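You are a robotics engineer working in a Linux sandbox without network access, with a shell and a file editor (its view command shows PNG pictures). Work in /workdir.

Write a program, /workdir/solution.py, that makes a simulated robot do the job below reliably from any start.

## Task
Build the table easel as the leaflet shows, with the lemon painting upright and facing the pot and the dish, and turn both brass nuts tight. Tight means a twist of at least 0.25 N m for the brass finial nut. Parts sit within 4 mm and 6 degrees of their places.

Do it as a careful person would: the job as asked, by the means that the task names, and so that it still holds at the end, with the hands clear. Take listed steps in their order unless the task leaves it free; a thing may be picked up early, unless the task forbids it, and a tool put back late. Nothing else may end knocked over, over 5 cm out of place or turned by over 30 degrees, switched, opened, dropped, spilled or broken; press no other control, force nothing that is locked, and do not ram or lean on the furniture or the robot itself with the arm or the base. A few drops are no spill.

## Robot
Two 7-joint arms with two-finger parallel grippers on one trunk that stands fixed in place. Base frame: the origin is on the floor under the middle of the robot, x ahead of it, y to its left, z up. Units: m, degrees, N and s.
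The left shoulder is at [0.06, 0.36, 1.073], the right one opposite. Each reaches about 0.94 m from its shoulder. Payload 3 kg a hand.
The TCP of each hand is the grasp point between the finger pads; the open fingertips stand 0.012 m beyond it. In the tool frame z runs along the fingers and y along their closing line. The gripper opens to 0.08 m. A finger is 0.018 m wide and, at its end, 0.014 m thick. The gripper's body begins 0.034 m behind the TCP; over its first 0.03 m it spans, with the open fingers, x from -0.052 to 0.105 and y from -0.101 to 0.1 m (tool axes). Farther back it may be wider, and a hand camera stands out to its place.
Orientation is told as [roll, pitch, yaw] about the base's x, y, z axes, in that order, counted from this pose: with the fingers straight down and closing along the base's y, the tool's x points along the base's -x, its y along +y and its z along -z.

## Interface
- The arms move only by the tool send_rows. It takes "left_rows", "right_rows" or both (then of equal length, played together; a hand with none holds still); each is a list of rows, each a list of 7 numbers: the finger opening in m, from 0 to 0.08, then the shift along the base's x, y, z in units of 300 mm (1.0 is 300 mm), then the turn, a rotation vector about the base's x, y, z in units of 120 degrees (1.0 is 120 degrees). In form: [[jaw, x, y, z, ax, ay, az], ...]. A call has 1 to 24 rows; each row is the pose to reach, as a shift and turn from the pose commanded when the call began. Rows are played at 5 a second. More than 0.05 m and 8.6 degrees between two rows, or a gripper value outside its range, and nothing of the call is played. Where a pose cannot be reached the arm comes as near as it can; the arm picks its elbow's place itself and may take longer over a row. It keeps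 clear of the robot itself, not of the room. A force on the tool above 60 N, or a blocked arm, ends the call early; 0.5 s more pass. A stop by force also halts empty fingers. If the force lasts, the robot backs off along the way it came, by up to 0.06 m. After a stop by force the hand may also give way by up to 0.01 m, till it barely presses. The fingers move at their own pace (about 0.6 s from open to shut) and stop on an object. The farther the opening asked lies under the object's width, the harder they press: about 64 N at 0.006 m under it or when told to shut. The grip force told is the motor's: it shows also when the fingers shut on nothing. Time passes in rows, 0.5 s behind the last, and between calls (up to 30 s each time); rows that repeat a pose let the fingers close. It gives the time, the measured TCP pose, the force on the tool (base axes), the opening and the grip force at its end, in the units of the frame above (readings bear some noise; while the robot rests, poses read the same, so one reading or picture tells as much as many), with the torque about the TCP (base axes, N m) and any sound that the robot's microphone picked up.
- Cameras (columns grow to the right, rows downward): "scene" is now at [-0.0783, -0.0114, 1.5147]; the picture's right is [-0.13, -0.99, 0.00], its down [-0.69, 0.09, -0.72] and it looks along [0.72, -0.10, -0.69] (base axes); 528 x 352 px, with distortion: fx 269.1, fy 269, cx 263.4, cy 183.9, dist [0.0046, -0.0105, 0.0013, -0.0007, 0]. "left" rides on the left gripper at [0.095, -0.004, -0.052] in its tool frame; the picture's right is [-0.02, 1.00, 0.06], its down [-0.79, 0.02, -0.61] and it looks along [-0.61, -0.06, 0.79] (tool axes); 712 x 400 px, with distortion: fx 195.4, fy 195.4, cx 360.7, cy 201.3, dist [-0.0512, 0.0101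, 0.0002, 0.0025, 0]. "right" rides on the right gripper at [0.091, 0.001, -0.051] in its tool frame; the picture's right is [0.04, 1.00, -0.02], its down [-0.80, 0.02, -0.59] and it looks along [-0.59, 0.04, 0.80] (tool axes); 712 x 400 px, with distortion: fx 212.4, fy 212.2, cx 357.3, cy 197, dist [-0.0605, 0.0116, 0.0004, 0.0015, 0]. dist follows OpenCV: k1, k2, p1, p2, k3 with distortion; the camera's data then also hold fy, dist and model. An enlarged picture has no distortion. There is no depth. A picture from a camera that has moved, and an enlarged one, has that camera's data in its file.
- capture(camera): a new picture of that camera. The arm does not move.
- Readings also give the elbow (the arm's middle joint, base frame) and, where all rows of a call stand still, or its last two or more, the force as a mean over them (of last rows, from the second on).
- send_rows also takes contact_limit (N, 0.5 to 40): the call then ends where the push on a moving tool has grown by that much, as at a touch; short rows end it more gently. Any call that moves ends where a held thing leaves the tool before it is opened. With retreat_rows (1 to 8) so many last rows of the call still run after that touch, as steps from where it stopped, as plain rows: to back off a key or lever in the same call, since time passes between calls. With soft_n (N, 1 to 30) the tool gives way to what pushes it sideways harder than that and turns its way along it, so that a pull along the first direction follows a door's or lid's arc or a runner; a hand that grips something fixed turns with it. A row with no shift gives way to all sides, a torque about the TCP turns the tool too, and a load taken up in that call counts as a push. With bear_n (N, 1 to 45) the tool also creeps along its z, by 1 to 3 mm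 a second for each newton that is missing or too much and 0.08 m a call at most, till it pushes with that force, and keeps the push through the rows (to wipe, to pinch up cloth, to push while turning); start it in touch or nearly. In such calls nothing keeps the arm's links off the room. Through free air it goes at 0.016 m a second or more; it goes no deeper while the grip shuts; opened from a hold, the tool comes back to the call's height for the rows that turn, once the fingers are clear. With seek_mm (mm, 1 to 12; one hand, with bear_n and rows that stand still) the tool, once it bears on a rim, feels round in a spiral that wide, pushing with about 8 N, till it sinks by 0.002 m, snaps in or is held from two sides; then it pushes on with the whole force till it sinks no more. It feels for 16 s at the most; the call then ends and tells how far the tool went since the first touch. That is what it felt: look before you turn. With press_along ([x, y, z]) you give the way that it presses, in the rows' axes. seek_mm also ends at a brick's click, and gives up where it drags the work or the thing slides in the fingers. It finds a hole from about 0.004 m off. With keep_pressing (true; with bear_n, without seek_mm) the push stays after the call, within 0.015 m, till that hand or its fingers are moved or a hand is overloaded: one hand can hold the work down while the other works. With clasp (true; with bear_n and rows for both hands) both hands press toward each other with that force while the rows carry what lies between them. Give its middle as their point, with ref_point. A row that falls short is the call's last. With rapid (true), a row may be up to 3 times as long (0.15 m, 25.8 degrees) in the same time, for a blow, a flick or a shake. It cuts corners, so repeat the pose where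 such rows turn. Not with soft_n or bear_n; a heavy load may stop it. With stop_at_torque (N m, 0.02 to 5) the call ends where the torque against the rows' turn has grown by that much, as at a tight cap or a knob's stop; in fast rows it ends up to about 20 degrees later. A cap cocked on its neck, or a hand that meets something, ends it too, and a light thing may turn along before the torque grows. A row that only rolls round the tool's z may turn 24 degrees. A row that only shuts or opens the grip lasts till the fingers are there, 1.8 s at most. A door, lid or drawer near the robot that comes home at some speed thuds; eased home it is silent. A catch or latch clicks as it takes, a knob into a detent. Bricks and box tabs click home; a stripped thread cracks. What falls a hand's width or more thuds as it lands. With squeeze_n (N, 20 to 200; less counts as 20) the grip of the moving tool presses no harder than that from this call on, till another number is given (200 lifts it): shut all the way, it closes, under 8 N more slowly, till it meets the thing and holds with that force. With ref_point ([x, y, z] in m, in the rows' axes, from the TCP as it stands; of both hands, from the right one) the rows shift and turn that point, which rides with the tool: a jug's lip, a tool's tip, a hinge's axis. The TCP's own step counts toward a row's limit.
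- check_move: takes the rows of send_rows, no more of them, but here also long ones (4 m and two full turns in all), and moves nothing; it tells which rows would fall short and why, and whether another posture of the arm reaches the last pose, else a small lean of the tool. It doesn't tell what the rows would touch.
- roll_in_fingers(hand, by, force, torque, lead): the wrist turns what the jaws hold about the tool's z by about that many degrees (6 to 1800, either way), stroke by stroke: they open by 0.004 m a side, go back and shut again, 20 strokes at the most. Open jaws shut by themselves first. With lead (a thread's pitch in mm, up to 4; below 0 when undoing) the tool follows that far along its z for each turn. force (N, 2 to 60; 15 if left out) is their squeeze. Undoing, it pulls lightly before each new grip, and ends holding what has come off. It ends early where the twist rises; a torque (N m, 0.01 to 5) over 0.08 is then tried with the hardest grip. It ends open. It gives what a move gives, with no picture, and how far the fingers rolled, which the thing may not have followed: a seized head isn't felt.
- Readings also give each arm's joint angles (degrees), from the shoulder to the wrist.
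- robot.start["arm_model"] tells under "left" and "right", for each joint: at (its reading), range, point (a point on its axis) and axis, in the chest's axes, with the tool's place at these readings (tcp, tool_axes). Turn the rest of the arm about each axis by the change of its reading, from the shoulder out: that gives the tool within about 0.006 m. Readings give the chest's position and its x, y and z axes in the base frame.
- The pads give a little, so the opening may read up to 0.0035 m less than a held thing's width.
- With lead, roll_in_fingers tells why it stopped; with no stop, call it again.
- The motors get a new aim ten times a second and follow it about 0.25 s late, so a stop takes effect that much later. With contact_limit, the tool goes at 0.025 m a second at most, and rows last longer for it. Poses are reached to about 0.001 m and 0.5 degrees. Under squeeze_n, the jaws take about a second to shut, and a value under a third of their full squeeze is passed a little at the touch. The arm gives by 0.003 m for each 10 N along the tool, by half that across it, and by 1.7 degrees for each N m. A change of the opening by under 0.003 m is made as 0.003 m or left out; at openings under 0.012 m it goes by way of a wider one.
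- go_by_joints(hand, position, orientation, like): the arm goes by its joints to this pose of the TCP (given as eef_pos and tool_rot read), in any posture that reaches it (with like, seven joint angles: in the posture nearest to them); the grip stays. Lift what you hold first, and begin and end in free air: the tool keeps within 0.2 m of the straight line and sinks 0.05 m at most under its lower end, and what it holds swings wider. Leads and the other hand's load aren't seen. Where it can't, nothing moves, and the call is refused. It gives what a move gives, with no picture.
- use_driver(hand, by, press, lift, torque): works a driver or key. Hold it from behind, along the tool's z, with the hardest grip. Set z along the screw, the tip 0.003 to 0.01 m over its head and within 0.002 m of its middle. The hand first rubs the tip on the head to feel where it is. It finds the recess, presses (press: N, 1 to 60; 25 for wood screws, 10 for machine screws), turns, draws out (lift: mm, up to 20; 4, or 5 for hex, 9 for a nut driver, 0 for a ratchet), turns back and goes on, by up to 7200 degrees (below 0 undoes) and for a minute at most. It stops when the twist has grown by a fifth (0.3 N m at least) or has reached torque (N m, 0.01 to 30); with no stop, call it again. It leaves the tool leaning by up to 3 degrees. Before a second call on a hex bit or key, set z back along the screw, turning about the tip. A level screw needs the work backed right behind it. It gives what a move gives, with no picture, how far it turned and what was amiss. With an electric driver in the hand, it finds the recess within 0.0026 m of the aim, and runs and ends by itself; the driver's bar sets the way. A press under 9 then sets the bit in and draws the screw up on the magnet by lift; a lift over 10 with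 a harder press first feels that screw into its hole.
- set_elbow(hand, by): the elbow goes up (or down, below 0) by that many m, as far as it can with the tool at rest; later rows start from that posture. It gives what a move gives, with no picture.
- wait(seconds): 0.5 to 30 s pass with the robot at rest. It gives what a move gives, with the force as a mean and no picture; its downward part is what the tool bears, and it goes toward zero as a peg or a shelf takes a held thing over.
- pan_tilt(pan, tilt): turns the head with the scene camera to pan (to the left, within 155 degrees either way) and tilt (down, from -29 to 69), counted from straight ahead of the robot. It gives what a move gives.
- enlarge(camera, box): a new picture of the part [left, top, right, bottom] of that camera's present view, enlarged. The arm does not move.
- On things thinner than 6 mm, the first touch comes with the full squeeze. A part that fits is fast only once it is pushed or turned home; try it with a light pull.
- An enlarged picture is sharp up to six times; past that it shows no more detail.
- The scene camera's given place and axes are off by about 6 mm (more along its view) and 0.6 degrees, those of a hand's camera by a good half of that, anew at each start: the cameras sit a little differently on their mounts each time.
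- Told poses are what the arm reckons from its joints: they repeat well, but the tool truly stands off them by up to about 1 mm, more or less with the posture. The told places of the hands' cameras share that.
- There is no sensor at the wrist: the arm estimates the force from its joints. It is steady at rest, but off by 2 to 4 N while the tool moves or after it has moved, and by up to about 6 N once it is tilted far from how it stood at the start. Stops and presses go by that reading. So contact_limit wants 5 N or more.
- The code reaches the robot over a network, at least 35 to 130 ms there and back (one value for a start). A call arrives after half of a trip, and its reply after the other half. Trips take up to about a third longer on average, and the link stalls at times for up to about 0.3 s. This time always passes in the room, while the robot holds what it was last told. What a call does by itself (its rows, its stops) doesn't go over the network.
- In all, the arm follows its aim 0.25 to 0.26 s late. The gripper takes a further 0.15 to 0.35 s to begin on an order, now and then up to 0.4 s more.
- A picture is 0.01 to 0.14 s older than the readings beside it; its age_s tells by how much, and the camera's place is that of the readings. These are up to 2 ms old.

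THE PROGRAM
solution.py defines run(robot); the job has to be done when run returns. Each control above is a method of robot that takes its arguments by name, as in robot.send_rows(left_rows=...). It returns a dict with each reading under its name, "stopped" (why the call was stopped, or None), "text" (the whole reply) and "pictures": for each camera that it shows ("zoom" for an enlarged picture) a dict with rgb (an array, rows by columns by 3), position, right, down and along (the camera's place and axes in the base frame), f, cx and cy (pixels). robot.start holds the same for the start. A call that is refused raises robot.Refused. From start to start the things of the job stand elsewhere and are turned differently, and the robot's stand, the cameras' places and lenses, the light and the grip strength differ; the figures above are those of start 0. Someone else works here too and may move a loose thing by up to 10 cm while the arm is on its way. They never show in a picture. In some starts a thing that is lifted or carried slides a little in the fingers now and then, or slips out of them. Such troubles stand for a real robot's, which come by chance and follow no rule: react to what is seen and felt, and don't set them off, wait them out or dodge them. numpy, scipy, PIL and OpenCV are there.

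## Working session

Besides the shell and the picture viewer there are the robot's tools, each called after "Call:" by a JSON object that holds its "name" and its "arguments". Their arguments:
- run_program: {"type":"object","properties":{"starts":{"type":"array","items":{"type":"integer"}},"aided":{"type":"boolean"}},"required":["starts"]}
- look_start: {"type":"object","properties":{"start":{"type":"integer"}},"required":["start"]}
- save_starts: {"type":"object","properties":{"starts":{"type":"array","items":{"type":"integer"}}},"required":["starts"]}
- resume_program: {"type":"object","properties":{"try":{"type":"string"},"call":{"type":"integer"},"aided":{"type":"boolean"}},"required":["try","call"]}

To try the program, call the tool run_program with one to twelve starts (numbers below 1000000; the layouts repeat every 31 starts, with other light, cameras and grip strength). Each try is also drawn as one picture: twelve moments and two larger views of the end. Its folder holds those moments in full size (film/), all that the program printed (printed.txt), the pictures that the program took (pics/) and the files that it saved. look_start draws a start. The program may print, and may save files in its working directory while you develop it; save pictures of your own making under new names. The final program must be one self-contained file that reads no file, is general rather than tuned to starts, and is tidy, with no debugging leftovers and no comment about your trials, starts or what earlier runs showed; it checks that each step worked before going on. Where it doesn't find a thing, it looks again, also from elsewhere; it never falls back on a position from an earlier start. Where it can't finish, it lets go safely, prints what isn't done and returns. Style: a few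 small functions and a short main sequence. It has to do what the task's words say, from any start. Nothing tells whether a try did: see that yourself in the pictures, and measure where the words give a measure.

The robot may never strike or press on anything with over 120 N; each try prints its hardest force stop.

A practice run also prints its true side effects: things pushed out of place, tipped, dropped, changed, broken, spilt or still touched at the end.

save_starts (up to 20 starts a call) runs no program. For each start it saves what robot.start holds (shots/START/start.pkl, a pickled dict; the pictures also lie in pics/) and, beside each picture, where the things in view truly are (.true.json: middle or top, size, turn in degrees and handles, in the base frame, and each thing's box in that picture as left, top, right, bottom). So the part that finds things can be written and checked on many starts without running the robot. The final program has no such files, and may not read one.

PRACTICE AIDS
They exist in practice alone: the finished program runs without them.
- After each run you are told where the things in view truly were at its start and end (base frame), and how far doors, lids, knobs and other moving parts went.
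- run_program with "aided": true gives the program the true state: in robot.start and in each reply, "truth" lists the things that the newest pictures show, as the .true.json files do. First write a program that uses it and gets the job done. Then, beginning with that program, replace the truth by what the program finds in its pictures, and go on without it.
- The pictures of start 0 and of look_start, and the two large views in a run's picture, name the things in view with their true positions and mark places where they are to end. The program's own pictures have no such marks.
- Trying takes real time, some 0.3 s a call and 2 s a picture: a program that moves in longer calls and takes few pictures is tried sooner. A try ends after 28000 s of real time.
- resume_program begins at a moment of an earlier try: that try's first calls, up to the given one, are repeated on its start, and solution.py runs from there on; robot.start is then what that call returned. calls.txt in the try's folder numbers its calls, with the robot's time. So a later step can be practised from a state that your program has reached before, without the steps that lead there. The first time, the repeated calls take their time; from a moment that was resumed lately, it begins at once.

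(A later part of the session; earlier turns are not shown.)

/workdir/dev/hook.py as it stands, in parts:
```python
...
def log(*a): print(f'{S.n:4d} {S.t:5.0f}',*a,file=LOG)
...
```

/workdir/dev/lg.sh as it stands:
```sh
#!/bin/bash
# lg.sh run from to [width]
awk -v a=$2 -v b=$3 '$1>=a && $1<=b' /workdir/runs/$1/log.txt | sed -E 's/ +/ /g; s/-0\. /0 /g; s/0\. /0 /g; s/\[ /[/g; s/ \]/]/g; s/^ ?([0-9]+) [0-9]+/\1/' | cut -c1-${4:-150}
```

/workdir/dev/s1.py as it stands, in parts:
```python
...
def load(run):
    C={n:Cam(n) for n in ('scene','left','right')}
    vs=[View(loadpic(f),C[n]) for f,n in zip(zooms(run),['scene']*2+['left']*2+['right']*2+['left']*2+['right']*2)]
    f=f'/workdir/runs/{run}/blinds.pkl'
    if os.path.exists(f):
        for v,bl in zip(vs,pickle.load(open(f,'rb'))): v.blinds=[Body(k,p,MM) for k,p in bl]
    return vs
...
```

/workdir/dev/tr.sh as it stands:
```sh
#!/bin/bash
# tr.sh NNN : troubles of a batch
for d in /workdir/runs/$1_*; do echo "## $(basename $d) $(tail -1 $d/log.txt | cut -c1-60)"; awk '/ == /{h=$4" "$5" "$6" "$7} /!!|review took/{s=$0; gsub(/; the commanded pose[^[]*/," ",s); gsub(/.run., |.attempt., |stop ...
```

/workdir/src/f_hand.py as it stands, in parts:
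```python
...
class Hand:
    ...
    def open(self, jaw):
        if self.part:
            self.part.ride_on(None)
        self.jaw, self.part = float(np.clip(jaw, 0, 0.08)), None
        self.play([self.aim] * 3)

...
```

Call:
{"name": "run_program", "arguments": {"starts": [179,180,181,182,183,184,185,186], "aided": true}}

```text
start 179: the program ran to its end; ended at 2238 s after 1369 calls; force stops 0; side effects: none; picture: runs/047_start179/film.png
truly, at the start (base frame, m): easel base middle [0.774, 0.063, 0.754], turned -88.0 degrees; easel upright middle [0.88, -0.089, 0.855], turned 113.0 degrees; easel brace middle [0.827, -0.111, 0.786], turned -67.0 degrees; ledge peg middle [0.602, -0.146, 0.745], turned 141.0 degrees; easel upright middle [0.902, -0.14, 0.855], turned 113.0 degrees; easel brace middle [0.849, -0.163, 0.786], turned -67.0 degrees; ledge peg middle [0.64, -0.261, 0.745], turned -28.0 degrees; easel ledge middle [0.795, 0.232, 0.749], turned -4.0 degrees; lemon painting middle [0.598, 0.252, 0.789], turned 96.0 degrees; dark clamp bar middle [0.743, 0.313, 0.748], turned -14.0 degrees; easel head rail middle [0.848, 0.401, 0.747], turned 18.0 degrees; blue water pot middle [0.757, -0.284, 0.761], turned 32.0 degrees; white paint dish middle [0.724, -0.131, 0.75], turned -19.0 degrees; brass finial nut middle [0.699, -0.211, 0.747], turned -65.0 degrees; brass finial nut middle [0.638, -0.041, 0.747], turned -107.0 degrees; slotted block middle [0.598, 0.252, 0.751], turned -84.0 degrees
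truly, at the end (base frame, m): easel base middle [0.774, 0.061, 0.754], turned -89.0 degrees; easel upright middle [0.798, 0.136, 0.855], turned -90.0 degrees; easel brace middle [0.837, -0.012, 0.782], turned -89.0 degrees; ledge peg middle [0.795, -0.013, 0.819], turned -90.0 degrees; easel upright middle [0.801, -0.013, 0.855], turned -90.0 degrees; easel brace middle [0.834, 0.137, 0.782], turned -89.0 degrees; ledge peg middle [0.792, 0.137, 0.819], turned -91.0 degrees; easel ledge middle [0.8, 0.062, 0.831], turned -89.0 degrees; lemon painting middle [0.8, 0.062, 0.872], turned -89.0 degrees; dark clamp bar middle [0.799, 0.062, 0.918], turned -89.0 degrees; easel head rail middle [0.8, 0.062, 0.948], turned -89.0 degrees; blue water pot middle [0.714, 0.094, 0.781], turned 12.0 degrees; white paint dish middle [0.716, 0.03, 0.77], turned -60.0 degrees; brass finial nut middle [0.801, -0.013, 0.961], turned 103.0 degrees; brass finial nut middle [0.798, 0.136, 0.961], turned 27.0 degrees; slotted block middle [0.598, 0.252, 0.751], turned -84.0 degrees

start 180: the program ran to its end; ended at 2390 s after 1449 calls; force stops 0; side effects: none; picture: runs/047_start180/film.png
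truly, at the start (base frame, m): easel base middle [0.737, -0.023, 0.749], turned -111.0 degrees; easel upright middle [0.964, -0.128, 0.848], turned 92.0 degrees; easel brace middle [0.907, -0.13, 0.78], turned -88.0 degrees; ledge peg middle [0.692, -0.149, 0.74], turned -122.0 degrees; easel upright middle [0.966, -0.183, 0.848], turned 92.0 degrees; easel brace middle [0.909, -0.185, 0.78], turned -88.0 degrees; ledge peg middle [0.665, -0.315, 0.74], turned 146.0 degrees; easel ledge middle [0.827, 0.141, 0.744], turned -2.0 degrees; lemon painting middle [0.634, 0.253, 0.783], turned 83.0 degrees; dark clamp bar middle [0.781, 0.218, 0.743], turned 5.0 degrees; easel head rail middle [0.827, 0.299, 0.742], turned -24.0 degrees; blue water pot middle [0.695, -0.224, 0.756], turned 12.0 degrees; white paint dish middle [0.77, -0.199, 0.745], turned 22.0 degrees; brass finial nut middle [0.787, -0.354, 0.742], turned -120.0 degrees; brass finial nut middle [0.667, -0.388, 0.742], turned -93.0 degrees; slotted block middle [0.634, 0.253, 0.746], turned -97.0 degrees
truly, at the end (base frame, m): easel base middle [0.738, -0.023, 0.749], turned -111.0 degrees; easel upright middle [0.788, 0.037, 0.848], turned -113.0 degrees; easel brace middle [0.768, -0.114, 0.776], turned -111.0 degrees; ledge peg middle [0.783, 0.039, 0.813], turned -113.0 degrees; easel upright middle [0.735, -0.101, 0.848], turned -113.0 degrees; easel brace middle [0.821, 0.024, 0.776], turned -111.0 degrees; ledge peg middle [0.73, -0.099, 0.813], turned -113.0 degrees; easel ledge middle [0.762, -0.032, 0.825], turned -111.0 degrees; lemon painting middle [0.762, -0.033, 0.865], turned -111.0 degrees; dark clamp bar middle [0.761, -0.032, 0.911], turned -111.0 degrees; easel head rail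 middle [0.762, -0.033, 0.941], turned -111.0 degrees; blue water pot middle [0.695, 0.029, 0.775], turned -31.0 degrees; white paint dish middle [0.672, -0.03, 0.764], turned -76.0 degrees; brass finial nut middle [0.735, -0.101, 0.954], turned 55.0 degrees; brass finial nut middle [0.788, 0.037, 0.954], turned 106.0 degrees

start 181: the program ran to its end; ended at 2345 s after 1382 calls; force stops 0; side effects: none; picture: runs/047_start181/film.png
truly, at the start (base frame, m): easel base middle [0.774, 0.059, 0.743], turned -80.0 degrees; easel upright middle [0.784, -0.101, 0.838], turned 120.0 degrees; easel brace middle [0.736, -0.129, 0.773], turned -60.0 degrees; ledge peg middle [0.69, -0.31, 0.735], turned 140.0 degrees; easel upright middle [0.81, -0.147, 0.838], turned 120.0 degrees; easel brace middle [0.763, -0.174, 0.773], turned -60.0 degrees; ledge peg middle [0.579, -0.07, 0.735], turned -121.0 degrees; easel ledge middle [0.815, 0.235, 0.738], turned -3.0 degrees; lemon painting middle [0.614, 0.314, 0.776], turned 103.0 degrees; dark clamp bar middle [0.764, 0.313, 0.738], turned 3.0 degrees; easel head rail middle [0.717, 0.412, 0.737], turned 16.0 degrees; blue water pot middle [0.756, -0.308, 0.75], turned -26.0 degrees; white paint dish middle [0.922, -0.226, 0.739], turned 18.0 degrees; brass finial nut middle [0.686, -0.08, 0.737], turned -86.0 degrees; brass finial nut middle [0.575, -0.142, 0.737], turned -135.0 degrees; slotted block middle [0.614, 0.314, 0.74], turned -77.0 degrees
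truly, at the end (base frame, m): easel base middle [0.774, 0.059, 0.743], turned -80.0 degrees; easel upright middle [0.784, 0.132, 0.838], turned 99.0 degrees; easel brace middle [0.843, 0.0, 0.769], turned -80.0 degrees; ledge peg middle [0.804, -0.007, 0.804], turned -80.0 degrees; easel upright middle [0.809, -0.006, 0.838], turned -80.0 degrees; easel brace middle [0.818, 0.139, 0.769], turned -80.0 degrees; ledge peg middle [0.779, 0.132, 0.804], turned -81.0 degrees; easel ledge middle [0.797, 0.063, 0.815], turned -80.0 degrees; lemon painting middle [0.797, 0.064, 0.854], turned -80.0 degrees; dark clamp bar middle [0.797, 0.063, 0.898], turned -80.0 degrees; easel head rail middle [0.797, 0.063, 0.926], turned -80.0 degrees; blue water pot middle [0.713, 0.081, 0.768], turned -45.0 degrees; white paint dish middle [0.724, 0.022, 0.758], turned 28.0 degrees; brass finial nut middle [0.784, 0.132, 0.938], turned 151.0 degrees; brass finial nut middle [0.809, -0.006, 0.938], turned 164.0 degrees; slotted block middle [0.614, 0.314, 0.74], turned -77.0 degrees

start 182: the program ran to its end; ended at 1213 s after 850 calls; force stops 2, the hardest at 60 N; side effects: none; picture: runs/047_start182/film.png
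truly, at the start (base frame, m): easel base middle [0.739, -0.05, 0.754], turned -118.0 degrees; easel upright middle [0.907, -0.203, 0.853], turned 77.0 degrees; easel brace middle [0.852, -0.19, 0.785], turned -103.0 degrees; ledge peg middle [0.7, -0.189, 0.745], turned 15.0 degrees; easel upright middle [0.895, -0.257, 0.853], turned 77.0 degrees; easel brace middle [0.839, -0.244, 0.785], turned -103.0 degrees; ledge peg middle [0.647, -0.192, 0.745], turned -103.0 degrees; easel ledge middle [0.774, 0.136, 0.749], turned -14.0 degrees; lemon painting middle [0.652, 0.244, 0.788], turned 103.0 degrees; dark clamp bar middle [0.794, 0.206, 0.748], turned -15.0 degrees; easel head rail middle [0.807, 0.278, 0.747], turned -8.0 degrees; blue water pot middle [0.663, -0.316, 0.761], turned 2.0 degrees; white paint dish middle [0.678, -0.395, 0.75], turned -23.0 degrees; brass finial nut middle [0.58, -0.08, 0.747], turned -101.0 degrees; brass finial nut middle [0.544, -0.3, 0.747], turned -90.0 degrees; slotted block middle [0.652, 0.244, 0.751], turned -77.0 degrees
truly, at the end (base frame, m): easel base middle [0.654, 0.079, 0.754], turned -105.0 degrees; easel upright middle [0.659, 0.002, 0.853], turned -105.0 degrees; easel brace middle [0.693, -0.007, 0.781], turned -105.0 degrees; ledge peg middle [0.653, 0.003, 0.818], turned -105.0 degrees; easel upright middle [0.696, 0.144, 0.853], turned -105.0 degrees; easel brace middle [0.73, 0.135, 0.781], turned -105.0 degrees; ledge peg middle [0.691, 0.146, 0.817], turned -105.0 degrees; easel ledge middle [0.788, 0.173, 0.749], turned -20.0 degrees; lemon painting middle [0.651, 0.25, 0.788], turned 105.0 degrees; dark clamp bar middle [0.796, 0.211, 0.748], turned -19.0 degrees; easel head rail middle [0.807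, 0.278, 0.747], turned -8.0 degrees; blue water pot middle [0.663, -0.316, 0.761], turned 2.0 degrees; white paint dish middle [0.678, -0.395, 0.75], turned -23.0 degrees; brass finial nut middle [0.541, -0.22, 0.747], turned -101.0 degrees; brass finial nut middle [0.544, -0.3, 0.747], turned -90.0 degrees
Stopped: no hand can take the ledge as it lies. Not done: ledge, painting, clamp, rail, nut, nut, dish, pot

start 183: the program ran to its end; ended at 2167 s after 1336 calls; force stops 0; side effects: none; picture: runs/047_start183/film.png
truly, at the start (base frame, m): easel base middle [0.721, -0.013, 0.748], turned -64.0 degrees; easel upright middle [0.822, -0.201, 0.841], turned 91.0 degrees; easel brace middle [0.768, -0.202, 0.777], turned -89.0 degrees; ledge peg middle [0.641, -0.15, 0.739], turned -106.0 degrees; easel upright middle [0.823, -0.253, 0.841], turned -92.0 degrees; easel brace middle [0.769, -0.254, 0.777], turned -89.0 degrees; ledge peg middle [0.685, -0.191, 0.739], turned 179.0 degrees; easel ledge middle [0.808, 0.172, 0.743], turned -5.0 degrees; lemon painting middle [0.625, 0.314, 0.78], turned 57.0 degrees; dark clamp bar middle [0.809, 0.241, 0.742], turned -6.0 degrees; easel head rail middle [0.754, 0.317, 0.742], turned 22.0 degrees; blue water pot middle [0.687, -0.364, 0.754], turned -47.0 degrees; white paint dish middle [0.746, -0.331, 0.744], turned -31.0 degrees; brass finial nut middle [0.651, -0.279, 0.742], turned -98.0 degrees; brass finial nut middle [0.575, -0.303, 0.742], turned -126.0 degrees; slotted block middle [0.625, 0.314, 0.745], turned -123.0 degrees
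truly, at the end (base frame, m): easel base middle [0.722, -0.013, 0.748], turned -65.0 degrees; easel upright middle [0.713, 0.06, 0.841], turned 114.0 degrees; easel brace middle [0.743, 0.074, 0.774], turned -64.0 degrees; ledge peg middle [0.708, 0.058, 0.808], turned -66.0 degrees; easel upright middle [0.773, -0.065, 0.841], turned 114.0 degrees; easel brace middle [0.803, -0.051, 0.774], turned -65.0 degrees; ledge peg middle [0.768, -0.068, 0.808], turned -66.0 degrees; easel ledge middle [0.743, -0.003, 0.819], turned -64.0 degrees; lemon painting middle [0.743, -0.003, 0.857], turned -64.0 degrees; dark clamp bar middle [0.743, -0.003, 0.9], turned -64.0 degrees; easel head rail middle [0.743, -0.002, 0.928], turned -64.0 degrees; blue water pot middle [0.658, -0.008, 0.773], turned -21.0 degrees; white paint dish middle [0.684, -0.062, 0.762], turned -39.0 degrees; brass finial nut middle [0.773, -0.065, 0.94], turned -128.0 degrees; brass finial nut middle [0.713, 0.06, 0.94], turned -165.0 degrees; slotted block middle [0.625, 0.314, 0.745], turned -123.0 degrees

start 184: the program ran to its end; ended at 1200 s after 866 calls; force stops 0; side effects: none; picture: runs/047_start184/film.png
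truly, at the start (base frame, m): easel base middle [0.767, 0.134, 0.761], turned -80.0 degrees; easel upright middle [0.789, -0.014, 0.858], turned 131.0 degrees; easel brace middle [0.748, -0.053, 0.792], turned -46.0 degrees; ledge peg middle [0.653, -0.224, 0.752], turned -161.0 degrees; easel upright middle [0.826, -0.053, 0.858], turned 134.0 degrees; easel brace middle [0.786, -0.092, 0.792], turned -46.0 degrees; ledge peg middle [0.639, -0.153, 0.752], turned -63.0 degrees; easel ledge middle [0.722, 0.286, 0.756], turned 4.0 degrees; lemon painting middle [0.572, 0.28, 0.795], turned 89.0 degrees; dark clamp bar middle [0.732, 0.366, 0.755], turned 3.0 degrees; easel head rail middle [0.624, 0.461, 0.754], turned -8.0 degrees; blue water pot middle [0.748, -0.254, 0.767], turned 8.0 degrees; white paint dish middle [0.847, -0.195, 0.757], turned -16.0 degrees; brass finial nut middle [0.69, -0.183, 0.754], turned -96.0 degrees; brass finial nut middle [0.597, -0.023, 0.754], turned -88.0 degrees; slotted block middle [0.572, 0.28, 0.758], turned -91.0 degrees
truly, at the end (base frame, m): easel base middle [0.626, 0.01, 0.761], turned -112.0 degrees; easel upright middle [0.676, 0.068, 0.858], turned -112.0 degrees; easel brace middle [0.708, 0.055, 0.788], turned -112.0 degrees; ledge peg middle [0.616, -0.064, 0.823], turned -112.0 degrees; easel upright middle [0.621, -0.066, 0.858], turned -112.0 degrees; easel brace middle [0.653, -0.08, 0.788], turned -112.0 degrees; ledge peg middle [0.67, 0.07, 0.823], turned -112.0 degrees; easel ledge middle [0.648, 0.001, 0.835], turned -112.0 degrees; lemon painting middle [0.649, 0.001, 0.875], turned -112.0 degrees; dark clamp bar middle [0.731, 0.371, 0.763], turned 1.0 degrees; easel head rail middle [0.624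, 0.461, 0.754], turned -8.0 degrees; blue water pot middle [0.748, -0.254, 0.767], turned 8.0 degrees; white paint dish middle [0.847, -0.195, 0.757], turned -16.0 degrees; brass finial nut middle [0.69, -0.183, 0.754], turned -96.0 degrees; brass finial nut middle [0.581, -0.24, 0.754], turned -104.0 degrees; slotted block middle [0.571, 0.28, 0.758], turned -91.0 degrees
Stopped: no hand can take the clamp as it lies. Not done: clamp, rail, nut, nut, dish, pot

start 185: the program ran to its end; ended at 1288 s after 900 calls; force stops 0; side effects: easel panel was dropped, not set down; picture: runs/047_start185/film.png
truly, at the start (base frame, m): easel base middle [0.729, -0.042, 0.748], turned -102.0 degrees; easel upright middle [0.825, -0.226, 0.844], turned 66.0 degrees; easel brace middle [0.775, -0.203, 0.779], turned -114.0 degrees; ledge peg middle [0.648, -0.184, 0.74], turned -83.0 degrees; easel upright middle [0.804, -0.274, 0.844], turned 66.0 degrees; easel brace middle [0.753, -0.252, 0.779], turned -114.0 degrees; ledge peg middle [0.671, -0.288, 0.74], turned -150.0 degrees; easel ledge middle [0.787, 0.143, 0.743], turned 0.0 degrees; lemon painting middle [0.624, 0.16, 0.782], turned 86.0 degrees; dark clamp bar middle [0.805, 0.241, 0.743], turned 13.0 degrees; easel head rail middle [0.73, 0.277, 0.742], turned 18.0 degrees; blue water pot middle [0.691, -0.362, 0.755], turned 25.0 degrees; white paint dish middle [0.853, -0.362, 0.744], turned -9.0 degrees; brass finial nut middle [0.596, -0.215, 0.742], turned -75.0 degrees; brass finial nut middle [0.609, -0.311, 0.742], turned -70.0 degrees; slotted block middle [0.624, 0.16, 0.745], turned -94.0 degrees
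truly, at the end (base frame, m): easel base middle [0.642, -0.023, 0.748], turned -105.0 degrees; easel upright middle [0.646, -0.098, 0.844], turned 74.0 degrees; easel brace middle [0.68, -0.107, 0.775], turned -105.0 degrees; ledge peg middle [0.641, -0.097, 0.81], turned -106.0 degrees; easel upright middle [0.684, 0.04, 0.844], turned 75.0 degrees; easel brace middle [0.717, 0.03, 0.775], turned -105.0 degrees; ledge peg middle [0.679, 0.041, 0.81], turned -105.0 degrees; easel ledge middle [0.665, -0.029, 0.821], turned -106.0 degrees; lemon painting middle [0.665, -0.029, 0.86], turned -106.0 degrees; dark clamp bar middle [0.805, 0.241, 0.743], turned 13.0 degrees; easel head rail middle [0.73, 0.277, 0.742], turned 18.0 degrees; blue water pot middle [0.691, -0.362, 0.755], turned 25.0 degrees; white paint dish middle [0.853, -0.362, 0.744], turned -9.0 degrees; brass finial nut middle [0.596, -0.215, 0.742], turned -75.0 degrees; brass finial nut middle [0.609, -0.311, 0.742], turned -70.0 degrees
Stopped: no painting is to be seen. Not done: painting, clamp, rail, nut, nut, dish, pot

start 186: the program ran to its end; ended at 1149 s after 803 calls; force stops 0; side effects: none; picture: runs/047_start186/film.png
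truly, at the start (base frame, m): easel base middle [0.781, -0.079, 0.754], turned -114.0 degrees; easel upright middle [0.887, -0.3, 0.848], turned 57.0 degrees; easel brace middle [0.841, -0.27, 0.784], turned -123.0 degrees; ledge peg middle [0.591, -0.129, 0.745], turned -94.0 degrees; easel upright middle [0.858, -0.344, 0.848], turned 57.0 degrees; easel brace middle [0.812, -0.314, 0.784], turned -123.0 degrees; ledge peg middle [0.537, -0.359, 0.745], turned -154.0 degrees; easel ledge middle [0.815, 0.162, 0.749], turned -16.0 degrees; lemon painting middle [0.662, 0.169, 0.787], turned 48.0 degrees; dark clamp bar middle [0.797, 0.069, 0.749], turned -32.0 degrees; easel head rail middle [0.781, 0.276, 0.748], turned -20.0 degrees; blue water pot middle [0.702, -0.323, 0.76], turned 7.0 degrees; white paint dish middle [0.76, -0.418, 0.75], turned -19.0 degrees; brass finial nut middle [0.699, -0.442, 0.748], turned -61.0 degrees; brass finial nut middle [0.657, -0.199, 0.748], turned -44.0 degrees; slotted block middle [0.662, 0.169, 0.751], turned -132.0 degrees
truly, at the end (base frame, m): easel base middle [0.655, -0.03, 0.754], turned -105.0 degrees; easel upright middle [0.66, -0.104, 0.848], turned -105.0 degrees; easel brace middle [0.693, -0.113, 0.78], turned -105.0 degrees; ledge peg middle [0.645, -0.1, 0.815], turned -104.0 degrees; easel upright middle [0.696, 0.032, 0.848], turned 75.0 degrees; easel brace middle [0.729, 0.023, 0.78], turned -105.0 degrees; ledge peg middle [0.691, 0.033, 0.815], turned -105.0 degrees; easel ledge middle [0.815, 0.162, 0.749], turned -16.0 degrees; lemon painting middle [0.662, 0.169, 0.787], turned 48.0 degrees; dark clamp bar middle [0.797, 0.069, 0.749], turned -32.0 degrees; easel head rail middle [0.781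, 0.276, 0.748], turned -20.0 degrees; blue water pot middle [0.702, -0.323, 0.76], turned 7.0 degrees; white paint dish middle [0.76, -0.418, 0.75], turned -19.0 degrees; brass finial nut middle [0.699, -0.442, 0.748], turned -61.0 degrees; brass finial nut middle [0.541, -0.22, 0.748], turned -42.0 degrees
Stopped: the peg does not sit in its place. Not done: peg, ledge, painting, clamp, rail, nut, nut, dish, pot
```

```bash
cd /workdir; dev/tr.sh 047 170 | grep -v "slipped in the"
```

```text
## 047_start179 1369  2238 END elb 0.38 real 3568 cpu 126
[8 fit peg -1] 506 718 !! DROP peg 6
   544 756 review took 10 new [(peg, array([ 639.3, -263.8, 744.6]), 0)] missing []
[13 fit rail 0] 912 1298 !! DROP rail 26
   950 1336 review took 10 new [(rail, array([847.8, 400.6, 741.1]), 0)] missing []
[14 fit nut -1]1011 1419 !! DROP nut 19
  1049 1456 review took 10 new [(nut, array([580. , 380. , 740.8]), 0)] missing []
[18 fit pot 0]1284 2138 !! DROP pot 7
  1322 2174 review took 10 new [(pot, array([ 757.1, -283.7, 740.4]), 0)] missing []
## 047_start180 1449  2390 END elb 0.384 real 3572 cpu 133
[8 fit peg -1] 447 639 !! DROP peg 22
   485 679 review took 10 new [(peg, array([ 579.3, -278.3, 740.2]), 0)] missing []
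[12 fit clamp 0] 823 1195 !! DROP clamp 28
   861 1234 review took 10 new [(clamp, array([781.9, 222.7, 736. ]), 0)] missing []
[13 fit rail 0] 928 1332 !! DROP rail 25
   966 1371 review took 10 new [(rail, array([826.2, 298.9, 735.7]), 0)] missing []
[15 fit nut 1]1136 1783 !! DROP nut 29
  1174 1821 review took 10 new [(nut, array([ 788.1, -353.3, 736. ]), 0)] missing []
[18 fit pot 0]1364 2280 !! DROP pot 18
  1404 2322 review took 10 new [(pot, array([ 695.3, -224. , 735.4]), 0)] missing []
## 047_start181 1382  2345 END elb 0.3959 real 3685 cpu 160
[8 fit peg -1] 453 660 !! the peg is not where it should be [put_aside, lift, take, measure]
   487 691 review took 10 new [(peg, array([ 648. , -367.2, 735.2]), 0)] missing []
[9 fit peg 1] 573 834 !! DROP peg 16
   611 874 review took 10 new [(peg, array([ 681.9, -301.7, 735.3]), 0)] missing []
[12 fit clamp 0] 845 1230 !! DROP clamp 3
[13 fit rail 0] 904 1306 !! DROP rail 22
   942 1345 review took 10 new [(rail, array([715.1, 412. , 731.9]), 0)] missing []
[14 fit nut -1]1005 1434 !! DROP nut 25
  1043 1473 review took 10 new [(nut, array([ 581.5, -258.4, 731.2]), 0)] missing []
[18 fit pot 0]1301 2247 !! DROP pot 6
  1339 2287 review took 10 new [(pot, array([ 751. , -305. , 731.5]), 0)] missing []
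## 047_start182  850  1205 END elb 0.3821 real 1416 cpu 98
[9 fit peg 1] 569 827 !! DROP peg 26
   607 864 review took 10 new [(peg, array([ 757.1, -324.1, 745.2]), 0)] missing []
   664 949 !! the base is not where it should be [set_in, aim, sight, measure]
   721 1011 review took 10 new [] missing [ledge]
[10 fit ledge 0] 842 1205 review took 10 new [(ledge, array([788. , 173.3, 741.4]), 0)] missing []
   842 1205 !! no hand can take the ledge as it lies [fit, fetch, within_reach, make_room]
   844 1205 !! no hand can take the ledge as it lies [fit, fetch, within_reach, make_room]
   846 1205 !! no hand can take the ledge as it lies [fit, fetch, within_reach, make_room]
   848 1205 !! no hand can take the ledge as it lies [fit, fetch, within_reach, make_room]
## 047_start183 1336  2167 END elb 0.3779 real 3437 cpu 123
[8 fit peg -1] 416 572 !! DROP peg 16
   455 608 review took 10 new [(peg, array([577. , 156.5, 739.9]), 0)] missing []
[12 fit clamp 0] 793 1094 !! DROP clamp 6
   831 1131 review took 10 new [(clamp, array([809.2, 240.6, 736.1]), 0)] missing []
[14 fit nut -1] 952 1288 !! DROP nut 11
   990 1325 review took 10 new [(nut, array([ 575.5, -303.7, 736. ]), 0)] missing []
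[18 fit pot 0]1249 2067 !! DROP pot 17
  1287 2103 review took 10 new [(pot, array([ 687. , -362.4, 735.4]), 0)] missing []
## 047_start184  866  1191 END elb 0.3728 real 1414 cpu 103
[8 fit peg -1] 435 608 !! DROP peg 2
   473 644 review took 10 new [(peg, array([ 636.6, -154.8, 752.1]), 0)] missing []
[12 fit clamp 0] 810 1155 !! DROP clamp 3
   848 1191 review took 10 new [(clamp, array([893.2, 281.5, 747.9]), 0)] missing []
   848 1191 !! no hand can take the clamp as it lies [fit, fetch, within_reach, make_room]
   854 1191 !! no hand can take the clamp as it lies [fit, fetch, within_reach, make_room]
   860 1191 !! no hand can take the clamp as it lies [fit, fetch, within_reach, make_room]
## 047_start185  900  1288 END elb 0.3769 real 1395 cpu 110
[2 slide_base real 110] 85 106 review took 10 new [(rail, array([730. , 278.3, 736.7]), 0)] missing []
[9 fit peg 1] 493 735 !! DROP peg 8
   531 774 review took 10 new [(peg, array([ 575.5, -399.6, 740. ]), 0)] missing []
[10 fit ledge 0] 644 967 !! DROP ledge 2
   683 1009 review took 10 new [(ledge, array([787.5, 145.4, 736.5]), 0)] missing []
   810 1190 review took 10 new [] missing [painting]
   810 1190 !! no painting is to be seen [fit, fetch, within_reach]
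   840 1222 review took 10 new [] missing [painting]
   840 1222 !! no painting is to be seen [fit, fetch, within_reach]
   870 1255 review took 10 new [] missing [painting]
   870 1255 !! no painting is to be seen [fit, fetch, within_reach]
[12 free_hands real 1364] 900 1288 review took 10 new [] missing [painting]
## 047_start186  802  1147 END elb 0.3741 real 1260 cpu 81
[8 fit peg -1] 480 658 !! REFUSED go_by_joints it found no way there; nothing moved
[9 fit peg 1] 556 791 !! DROP peg 8
   595 831 review took 10 new [(peg, array([ 592.7, -281.2, 745.6]), 0)] missing []
   697 999 !! the peg does not sit in its place [<module>, fit]
   749 1074 !! the peg does not sit in its place [<module>, fit]
   800 1147 !! the peg does not sit in its place [<module>, fit]
```

```bash
cd /workdir && dev/lg.sh 047_start185 728 812 200 | grep -v "meas | upr"; echo; dev/lg.sh 047_start186 640 760 190| grep -v "meas | upr"
```

```text
730 feel right True short [0 -0.1 -4.4] F [2.1, 0.2, 0.4]
730 advance ledge from [0 0.3 -28.9 -0.1 0.2 0] to 124 got 118.6
736 meas | bas [-0.1 -0.4 -1.6 0 0 0.1] a71,87,76,91T[0.8 -0.9 -0.9]t0 | led [0.5 0.3 -1.8 0 0 0.1] a94,98,100,90T[0.4 -0.6 -0.4]t0
736 SITS ledge [-0.6 0.4 -0.2 0 0 0.2]
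736 == 11 fit painting 0 real 1210 cpu 82
750 meas | pai [-1. -0.5 0 0 0 0.1] a99T[-0.5 0.8 0.1]t0
752 feel left False short [-0.2 -0.2 0.1] F [0.9, -1.9, 1.1]
753 grip left painting 6.7/7.7 [0.2 -0.2 84.9] [85.6 0.1 0 0] 55.0
769 meas | pai [0 -2. -7.2 -2.2 0.5 -0.2] a89,0T[-0.5 -0.8 3.3]t1
770 > send_rows heard: thud | stopped in row 4 (left hand): the held thing left the tool
770 !! TROUBLE the painting slipped in the fingers ['move', 'follow', 'play', 'note']
770 free_hands
810 review took 10 new [] missing ['painting']
810 !! TROUBLE no painting is to be seen ['attempt', 'fit', 'fetch', 'within_reach']
810 free_hands

644 meas | peg [2.1 1.6 -0.4 -0.2 0 0.3] a58,85T[0 2.3 0.6]t0
647 meas | bas [0.5 0.3 -0.4 0 0 0] a93,94T[-0.2 1.3 -0.1]t0 | peg [-0.3 -1.1 0.4 0.1 0 0.2] a88,88T[-0.2 0.8 0.8]t0
654 feel right False short [-0.2 0.8 -0.1] F [-1.0, 0.7, -0.5]
655 grip right upright 14.9/14.9 [0.7 9.4 179.9] [165.2 3.9 14.5 0] 51.7
658 meas | bas [-0.7 0.2 -0.3 0 0 -0.1] a95,75T[-0.9 1.5 -0.1]t0 | peg [-0.3 -0.8 0.4 -0.1 -0.2 0] a76,22T[0.5 1. 0.2]t0
660 line [-0.2 -0.3 -0.2]
661 > send_rows the left tool went since the first touch: [0.006, -0.0027, -0.0007] | stopped in row 3 (left hand): it sank and bears again, or is held from two sides
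662 feel left False short [7. -1.7 0.8] F [-23.1, 8.4, 2.4]
663 advance peg from [1.5 9.2 -1.3 0 -2.2 0.8] to 19 got 11.3
669 feel left True short [25.4 -4.8 9.1] F [-3.0, -0.1, -0.6]
677 meas | bas [1.6 -0.3 -0.1 0 0 0.4] a65,85T[-1.3 1.2 0.1]t0 | peg [-9.6 4.5 1.5 -1.1 -1.3 3.5] a63,5T[0.8 2.5 2.5]t4
677 SITS peg [-2.3 -11.9 1.8 1.6 -0.8 3.2]
697 meas | bas [-0.3 0.1 -0.3 0 0 0.2] a93,88T[-0.9 0.3 -0.1]t0 | peg [-12.6 4.9 0.5 -1. 2.8 -1.6] a93,90T[-0.1 1.1 1.1]t4
697 SITS peg [-1.3 -13.1 0.8 -2.5 -1.6 -1.7]
697 !! TROUBLE the peg does not sit in its place ['<module>', 'run', 'attempt', 'fit']
697 free_hands
701 meas | bas [-0.2 0.2 -0.4 0 0 0.2] a87,87T[-0.9 0.5 -0.2]t0 | peg [-4.3 2.7 0.9 -0.9 1.8 -1.8] a90,92T[-0.3 1.1 1.6]t4
701 SITS peg [-1.2 -13.3 1.3 -1.5 -1.3 -1.9]
714 feel right False short [-0.1 0.1 -0.1] F [-0.7, -0.4, 0.2]
715 grip right upright 14.9/14.9 [0.1 9.1 180.1] [166. 2.6 9.8 0] 51.7
720 feel left True short [23.4 -3.6 11.7] F [-4.1, 0.4, -1.9]
728 meas | bas [6.1 -3.6 -0.5 0 0 -0.3] a85,81T[-0.8 0.9 -0.3]t0 | peg [-4.3 -1. 1.3 -1.3 -0.9 1.7] a72,0T[0 0.9 2.1]t3
728 SITS peg [-0.2 -10 1.4 1.2 -1.1 1.7]
749 meas | bas [-0.6 0.1 -0.3 0 0 0.3] a93,86T[-0.3 0.4 -0.1]t0 | peg [-10.9 2.9 0 -0.6 2.1 0.6] a93,86T[-1.1 0.5 1.1]t3
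749 SITS peg [0 -11.2 0.8 -1.9 -1.1 0.7]
749 !! TROUBLE the peg does not sit in its place ['<module>', 'run', 'attempt', 'fit']
749 free_hands
753 meas | bas [-0.1 0.4 -0.2 0 0 0.2] a86,87T[-0.1 0.7 0]t0 | peg [-2.5 1.1 0.6 -0.4 1.8 0.7] a94,88T[-1. 0.8 1.3]t3
753 SITS peg [0.1 -11.2 0.8 -1.6 -0.9 0.5]
```

```bash
cd /workdir && dev/lg.sh 047_start182 607 722 210 | grep -v "meas | upr"; grep "60 N" runs/047_start182/log.txt | cut -c1-150
```

```text
607 review took 10 new [('peg', array([757.1, -324.1, 745.2]), 0)] missing []
607 put_aside peg
612 meas | peg [0.7 1.6 0 0 0 -0.2] a71T[0.7 0.6 0.2]t0
614 feel right False short [-0.5 0.4 0.3] F [-0.1, 0.1, -0.5]
615 feel right True short [-0.2 0.5 -6.] F [-1.0, -0.6, 0.2]
616 grip right peg 18.3/19.2 [0.5 -15.1 9.7] [31.1 5.3 -8.5 0] 57.5
625 meas | peg [-0.5 0.1 0.3 -0.1 -0.3 -0.1] a83,0T[0.6 0 0.8]t0
628 feel right True short [-0.2 0.3 -15.3] F [-0.6, 0.3, -0.9]
643 meas | peg [-2.3 0.2 0 0 0 0.6] a96T[-2. -0.1 0.2]t0
645 feel left False short [0.3 -0.1 0.7] F [0.9, -1.6, -1.0]
646 feel left True short [0.7 0.2 -6.6] F [0.8, -2.0, 0.2]
647 grip left peg 18.6/19.2 [0.2 -15.6 10.9] [0.6 0.2 -30.2 0] 57.7
661 meas | peg [2.1 0.4 -0.5 0.6 3. 0.1] a92,54T[-0.6 1.2 -0.5]t1
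664 !! TROUBLE the base is not where it should be ['set_in', 'aim', 'sight', 'measure']
664 meas | bas [4.7 2.4 2.9 0 0 0.6] a37,2T[9.7 -105.8 2.9]t0 | peg [-0.6 -0.4 0.5 -0.5 -3.1 0.1] a84,78T[-0.4 0.2 0]t3
664 free_hands
664 park 
679 meas | peg [-1.8 0 0.3 0 0.2 0] a88,0T[-2.6 0.4 0.4]t1
682 feel left True short [0.2 0.4 -15.4] F [0.8, -1.6, -0.1]
721 review took 10 new [] missing ['ledge']
 139   211    > send_rows stopped in row 1 (left hand): the force on the tool passed its limit at 60 N (the readings are from after the stop)
 435   603    > send_rows stopped in row 1 (left hand): the force on the tool passed its limit at 60 N (the readings are from after the stop)
```

```bash
cd /workdir/dev && python - <<'E'
import glob,re,numpy as np
num=lambda s:[float(x) for x in re.findall(r'-?\d+\.?\d*',s)]
P=[]
for run in sorted(glob.glob('/workdir/runs/04[257]_*')):
    L=open(run+'/log.txt').read().split('\n'); out=[]; step=''; last=None
    for l in L:
        if ' == ' in l: step=l.split('==')[1]; out+=['|']*('peg' in step); first=0
        if 'peg' in step:
            if 'advance peg' in l: out.append(f"d{num(l)[-1]:.0f}")
            if ' feel ' in l: v=num(l.split('short')[1]); last=f"{l.split()[4][0]}{np.hypot(*v[:2]):.0f}z{v[2]:.0f}"
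            if 'SITS peg' in l and last and not last.startswith(('F0','F1z')): v=num(l.split('peg')[1]); out.append(f"{last}>{v[1]:.0f},t{v[3]:.0f}"); last=None
        if 'painting' in step and 'meas' in l and '| pai' in l:
            first+=1
            if first in(2,3): v=num(l.split('| pai')[1]); P.append(v[2])
    print(run[-3:],*out)
print(P)
E
```

```text
125 | d15 F15z0>0,t-1 | d16 T14z5>0,t-0
126 | d28 T19z5>1,t-1 | d27 T19z4>0,t-1
129 | d14 T24z-2>-0,t0 | d21 T19z6>1,t-0
134 | d12 T21z2>-3,t2 F15z1>-3,t1 F19z1>-10,t-1 F13z2>-13,t0
136 | d14 T23z2>0,t0 | d15 T21z4>0,t0
137 | d15 T23z2>0,t-0 | d16 T19z4>1,t-0
138 | d10 T18z2>1,t1 | d10 T12z8>1,t-1
139 | d28 F14z1>0,t0 | d28 T11z4>1,t-1
140 | d28 T22z2>0,t-0 | d27 T22z3>1,t1
141 | d14 T24z2>0,t2 | d15 T24z3>1,t-1
142 | d16 T23z3>0,t1 | d28 T19z6>2,t-0
143 | d14 T15z5>-0,t-0 | d15 T16z5>0,t-1
144 | d15 F15z1>0,t0 | d18 F11z5>1,t-0
145 | d15 T21z1>0,t1 | d26 T19z7>1,t-0
146 | d26 T25z1>0,t0 | d27 T23z5>1,t-1
147 | d23 T24z1>0,t1 | d27 T20z6>0,t1
179 | d12 T18z1>-0,t1 | d15 F10z6>1,t-0
180 | d15 T23z0>1,t1 | d18 T17z6>1,t-0
181 | d19 T17z2>0,t0 | d21 T14z3>1,t0
182 | d14 T16z2>0,t1 | d10 T14z5>0,t1
183 | d24 T19z6>1,t-0 | d16 T18z7>0,t0
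184 | d12 T23z0>0,t2 | d12 T20z6>1,t-0
185 | d10 T21z1>-0,t1 | d15 T19z6>-1,t-1
186 | d10 T23z-0>1,t-0 | d11 T26z9>-12,t2 T24z12>-10,t1 T22z12>-9,t-1
[-0.6, 1.4, -1.9, 1.9, -0.7, 0.3, -1.7, 2.2, 0.2, 1.1, -0.9, 0.5, -3.2, 3.5, 0.5, 0.5, 0.0, -0.9, -0.6, 1.6, -0.6, 0.5, -8.0, 7.3, 0.7, 0.3, -0.1, 1.0, -0.7, 2.5, -0.2, 1.6, -3.4, 3.6, -1.5, 1.9, -0.8, 0.7, -7.2]
```

```bash
cd /workdir/dev && python - <<'E'
import pickle,numpy as np
d='/workdir/runs/047_start182/'
f=open(d+'arm.pkl','rb')
while True:
    n,o=pickle.load(f)
    if 617<=n<=636: print(n,o['right_eef_pos'],o['right_tool_rot'],o['right_ft_force'])
    if 137<=n<=141 or 433<=n<=437: print(n,o['left_eef_pos'],o['left_tool_rot'],o['left_ft_force'],o['left_width'])
    if n>640: break
for n in (612,625,643,661):
    T=pickle.load(open(d+f'm{n:04d}.pkl','rb'))['truth']; print(n,[(T[k][0]['centre'],T[k][0]['yaw']) for k in('easel base','easel ledge')])
E
```

```text
137 [0.5886, -0.006, 0.7736] [0.2, 0.5, -53.1] [2.0, -0.1, -5.7] 0.0153
138 [0.5889, -0.0058, 0.7725] [0.2, 0.0, -53.1] [0.3, -0.6, 1.5] 0.0153
139 [0.5889, -0.0062, 0.773] [0.3, 0.1, -52.9] [0.9, 0.9, -0.3] 0.0294
140 [0.5881, -0.0064, 0.8181] [0.3, 0.1, -52.9] [0.1, -1.3, -1.1] 0.0363
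141 [0.585, 0.02, 0.8456] [0.3, 0.1, -48.8] [-1.6, 0.4, -1.1] 0.0363
433 [0.587, 0.0043, 0.7739] [0.1, 0.7, -27.8] [1.6, -1.1, -7.6] 0.0153
434 [0.5848, -0.0031, 0.7728] [0.2, 0.4, -13.0] [-0.3, -0.5, -0.2] 0.0153
435 [0.5843, -0.0038, 0.7734] [0.1, 0.4, -13.1] [-0.2, 2.3, 2.0] 0.0327
436 [0.5841, -0.0036, 0.8178] [0.1, 0.3, -13.1] [0.6, -1.5, -0.2] 0.0363
437 [0.5814, 0.0218, 0.8466] [0.2, 0.6, -12.2] [0.0, -0.7, 0.3] 0.0363
617 [0.7453, -0.3303, 0.7949] [0.1, -10.0, 31.1] [-0.3, 0.0, -1.2]
618 [0.7446, -0.3305, 0.8339] [0.1, -9.9, 31.1] [0.9, 1.6, -1.1]
619 [0.6893, -0.3152, 0.8351] [0.0, -7.1, 31.0] [0.9, -0.3, -0.5]
620 [0.6726, -0.2972, 0.8348] [-0.1, -6.9, 25.3] [0.5, 0.5, -0.9]
621 [0.6045, -0.2241, 0.8347] [0.0, -6.9, 0.3] [1.3, -0.1, 0.3]
622 [0.6226, -0.2002, 0.8346] [0.1, -10.1, 0.2] [0.2, 0.6, -0.2]
623 [0.623, -0.2002, 0.795] [0.1, -10.1, 0.1] [0.2, 0.2, -0.5]
626 [0.6231, -0.2002, 0.7747] [0.1, -9.8, 0.1] [-0.3, 0.7, -0.4]
627 [0.6239, -0.2003, 0.7547] [0.1, -9.8, 0.0] [-0.1, 0.2, 0.2]
628 [0.6237, -0.2005, 0.7548] [0.0, -9.9, 0.3] [-0.6, 0.3, -0.9]
629 [0.6238, -0.2005, 0.7547] [0.0, -9.9, 0.3] [-0.6, 0.1, -0.6]
630 [0.6155, -0.2001, 0.7988] [0.0, -9.9, 0.3] [1.7, 1.0, -2.1]
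631 [0.5993, -0.224, 0.7987] [0.1, -7.1, 0.3] [2.5, 0.9, -1.7]
632 [0.5885, -0.2425, 0.8751] [0.0, -5.6, 0.2] [1.9, 1.1, -1.7]
633 [0.5676, -0.2788, 1.0273] [0.1, -2.8, 0.2] [1.1, 0.5, -1.6]
634 [0.5462, -0.3155, 1.1804] [0.1, -0.1, -0.1] [0.0, 0.6, -1.7]
635 [0.5396, -0.3308, 1.1797] [0.1, 0.0, 0.0] [1.1, 0.7, -0.9]
636 [0.5396, -0.3303, 1.1797] [0.0, 0.0, -0.1] [0.4, 0.9, -0.6]
612 [([0.646, -0.019, 0.754], -100.0), ([0.774, 0.136, 0.749], -14.0)]
625 [([0.646, -0.019, 0.754], -100.0), ([0.774, 0.136, 0.749], -14.0)]
643 [([0.646, -0.019, 0.754], -100.0), ([0.774, 0.136, 0.749], -14.0)]
661 [([0.641, 0.089, 0.754], -109.0), ([0.786, 0.17, 0.749], -21.0)]
```

```bash
cd /workdir && wc -l src/* && cat src/k_main.py && cat dev/ed.py && cat dev/mk.py
```

```text
   87 src/a_geom.py
   72 src/b_shape.py
   56 src/c_parts.py
  255 src/d_fit.py
   87 src/e_find.py
  203 src/f_hand.py
  114 src/g_plan.py
  234 src/h_bench.py
  230 src/i_handle.py
  387 src/j_joint.py
   58 src/k_main.py
 1783 total
# ---------------------------------------------------------------- the job

FRAME = [('upright', -1), ('upright', 1), ('brace', -1), ('brace', 1)]
MOUNT = [('peg', -1), ('peg', 1), ('ledge', 0), ('painting', 0), ('clamp', 0), ('rail', 0), ('nut', -1), ('nut', 1)]
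WARE = [('dish', 0), ('pot', 0)]
TRIES = 4
TURNED = upright_at([0.62, -0.04, 0.765], -135)    # the base with its back in reach of the right hand
FACING = upright_at([0.64, -0.02, 0.765], -103)    # the base facing the robot, in reach of both hands


def brace_strain(hand, stance):
    """How hard it is for the hand to lean in from behind the base, as the braces need it."""
    behind = turn(Z * 270) @ turn(Y * -25) @ DOWN @ BACK
    return max(hand.strain(stance @ shift(side * SPAN * MM, 0.075, 0.02) @ behind) for side in (-1, 1))


def free_hands(bench):
    """After a mishap: let go of the easel, draw back, and stand what is carried on the table."""
    for hand in bench.hands:
        if hand.part and hand.part not in bench.easel() and hand.width < EMPTY:
            bench.lose(hand.part)
            hand.open(0)
        if (not hand.part or hand.part in bench.easel()) and not clear(hand.bodies(), bench.things, 0.01):
            let_go(bench, hand)
    square_up(bench)
    for hand in bench.hands:
        if hand.part:
            park(bench, hand)


def attempt(bench, step, *details):
    """Do a step; where it fails, clear the hands, look over the table and try again."""
    for count in range(TRIES):
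        try:
            if count:
                free_hands(bench)
            if step is not survey:
                review(bench)
            return step(bench, *details)
        except Trouble as trouble:
            reason = trouble
    raise reason


def run(robot):
    bench, to_do = Bench(robot), FRAME + MOUNT + WARE
    try:
        attempt(bench, survey)
        stances = (TURNED, partial(brace_strain, bench.hands[1])), (FACING,), (bench.the('base').pose,)
        for stance, steps in zip(stances, (FRAME, MOUNT, WARE)):
            attempt(bench, slide_base, *stance)
            for step in steps:
                attempt(bench, fit, *step)
                to_do.remove(step)
    except Trouble as trouble:
        print(f'Stopped: {trouble}. Not done:', ', '.join(kind for kind, _ in to_do))
    with suppress(Trouble):
        attempt(bench, free_hands)
import glob
def P(f): return '/workdir/'+f if '/' in f else glob.glob(f'/workdir/src/{f}_*.py')[0]
def sub(f,a,b,n=1):
    f=P(f); s=open(f).read(); assert a in s,(f,a); open(f,'w').write(s.replace(a,b,n))
def cut(f,a,b,new):
    f=P(f); s=open(f).read(); i=s.index(a); j=s.index(b,i+1) if b else len(s); open(f,'w').write(s[:i]+new+s[j:])
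# mk.py stop [halt] [run:k ...] [extra.py] : build solution.py with the harness
import sys,glob,pickle,base64,zlib
s=''.join(open(f).read().rstrip('\n')+'\n\n\n' for f in sorted(glob.glob('/workdir/src/[a-z]_*.py')))
a=sys.argv[1:]
if a[:1]==['final']: s=s.rstrip('\n')+'\n'
else:
    s+=open('/workdir/dev/hook.py').read()+f'STOP={a[0]}\nHALT={"halt" in a}\n'; R=[]
    for x in a[1:]:
        if ':' in x:
            r,k=x.split(':'); k=int(k); L=lambda k:pickle.load(open(f'/workdir/runs/{r}/state{k:02d}.pkl','rb'))
            t=[float(l.split()[1]) for l in open(f'/workdir/runs/{r}/log.txt') if f'== {k} ' in l][0]
            R.append((t,k,L(2),L(k))); print(r,'call',L(k)['n'],'t',t)
        if x.endswith('.py'): s+=open(x).read()
    if R: s+=f'RESUME={base64.b64encode(zlib.compress(pickle.dumps(R)))!r}\n'
compile(s,'s','exec'); open('/workdir/solution.py','w').write(s)
```

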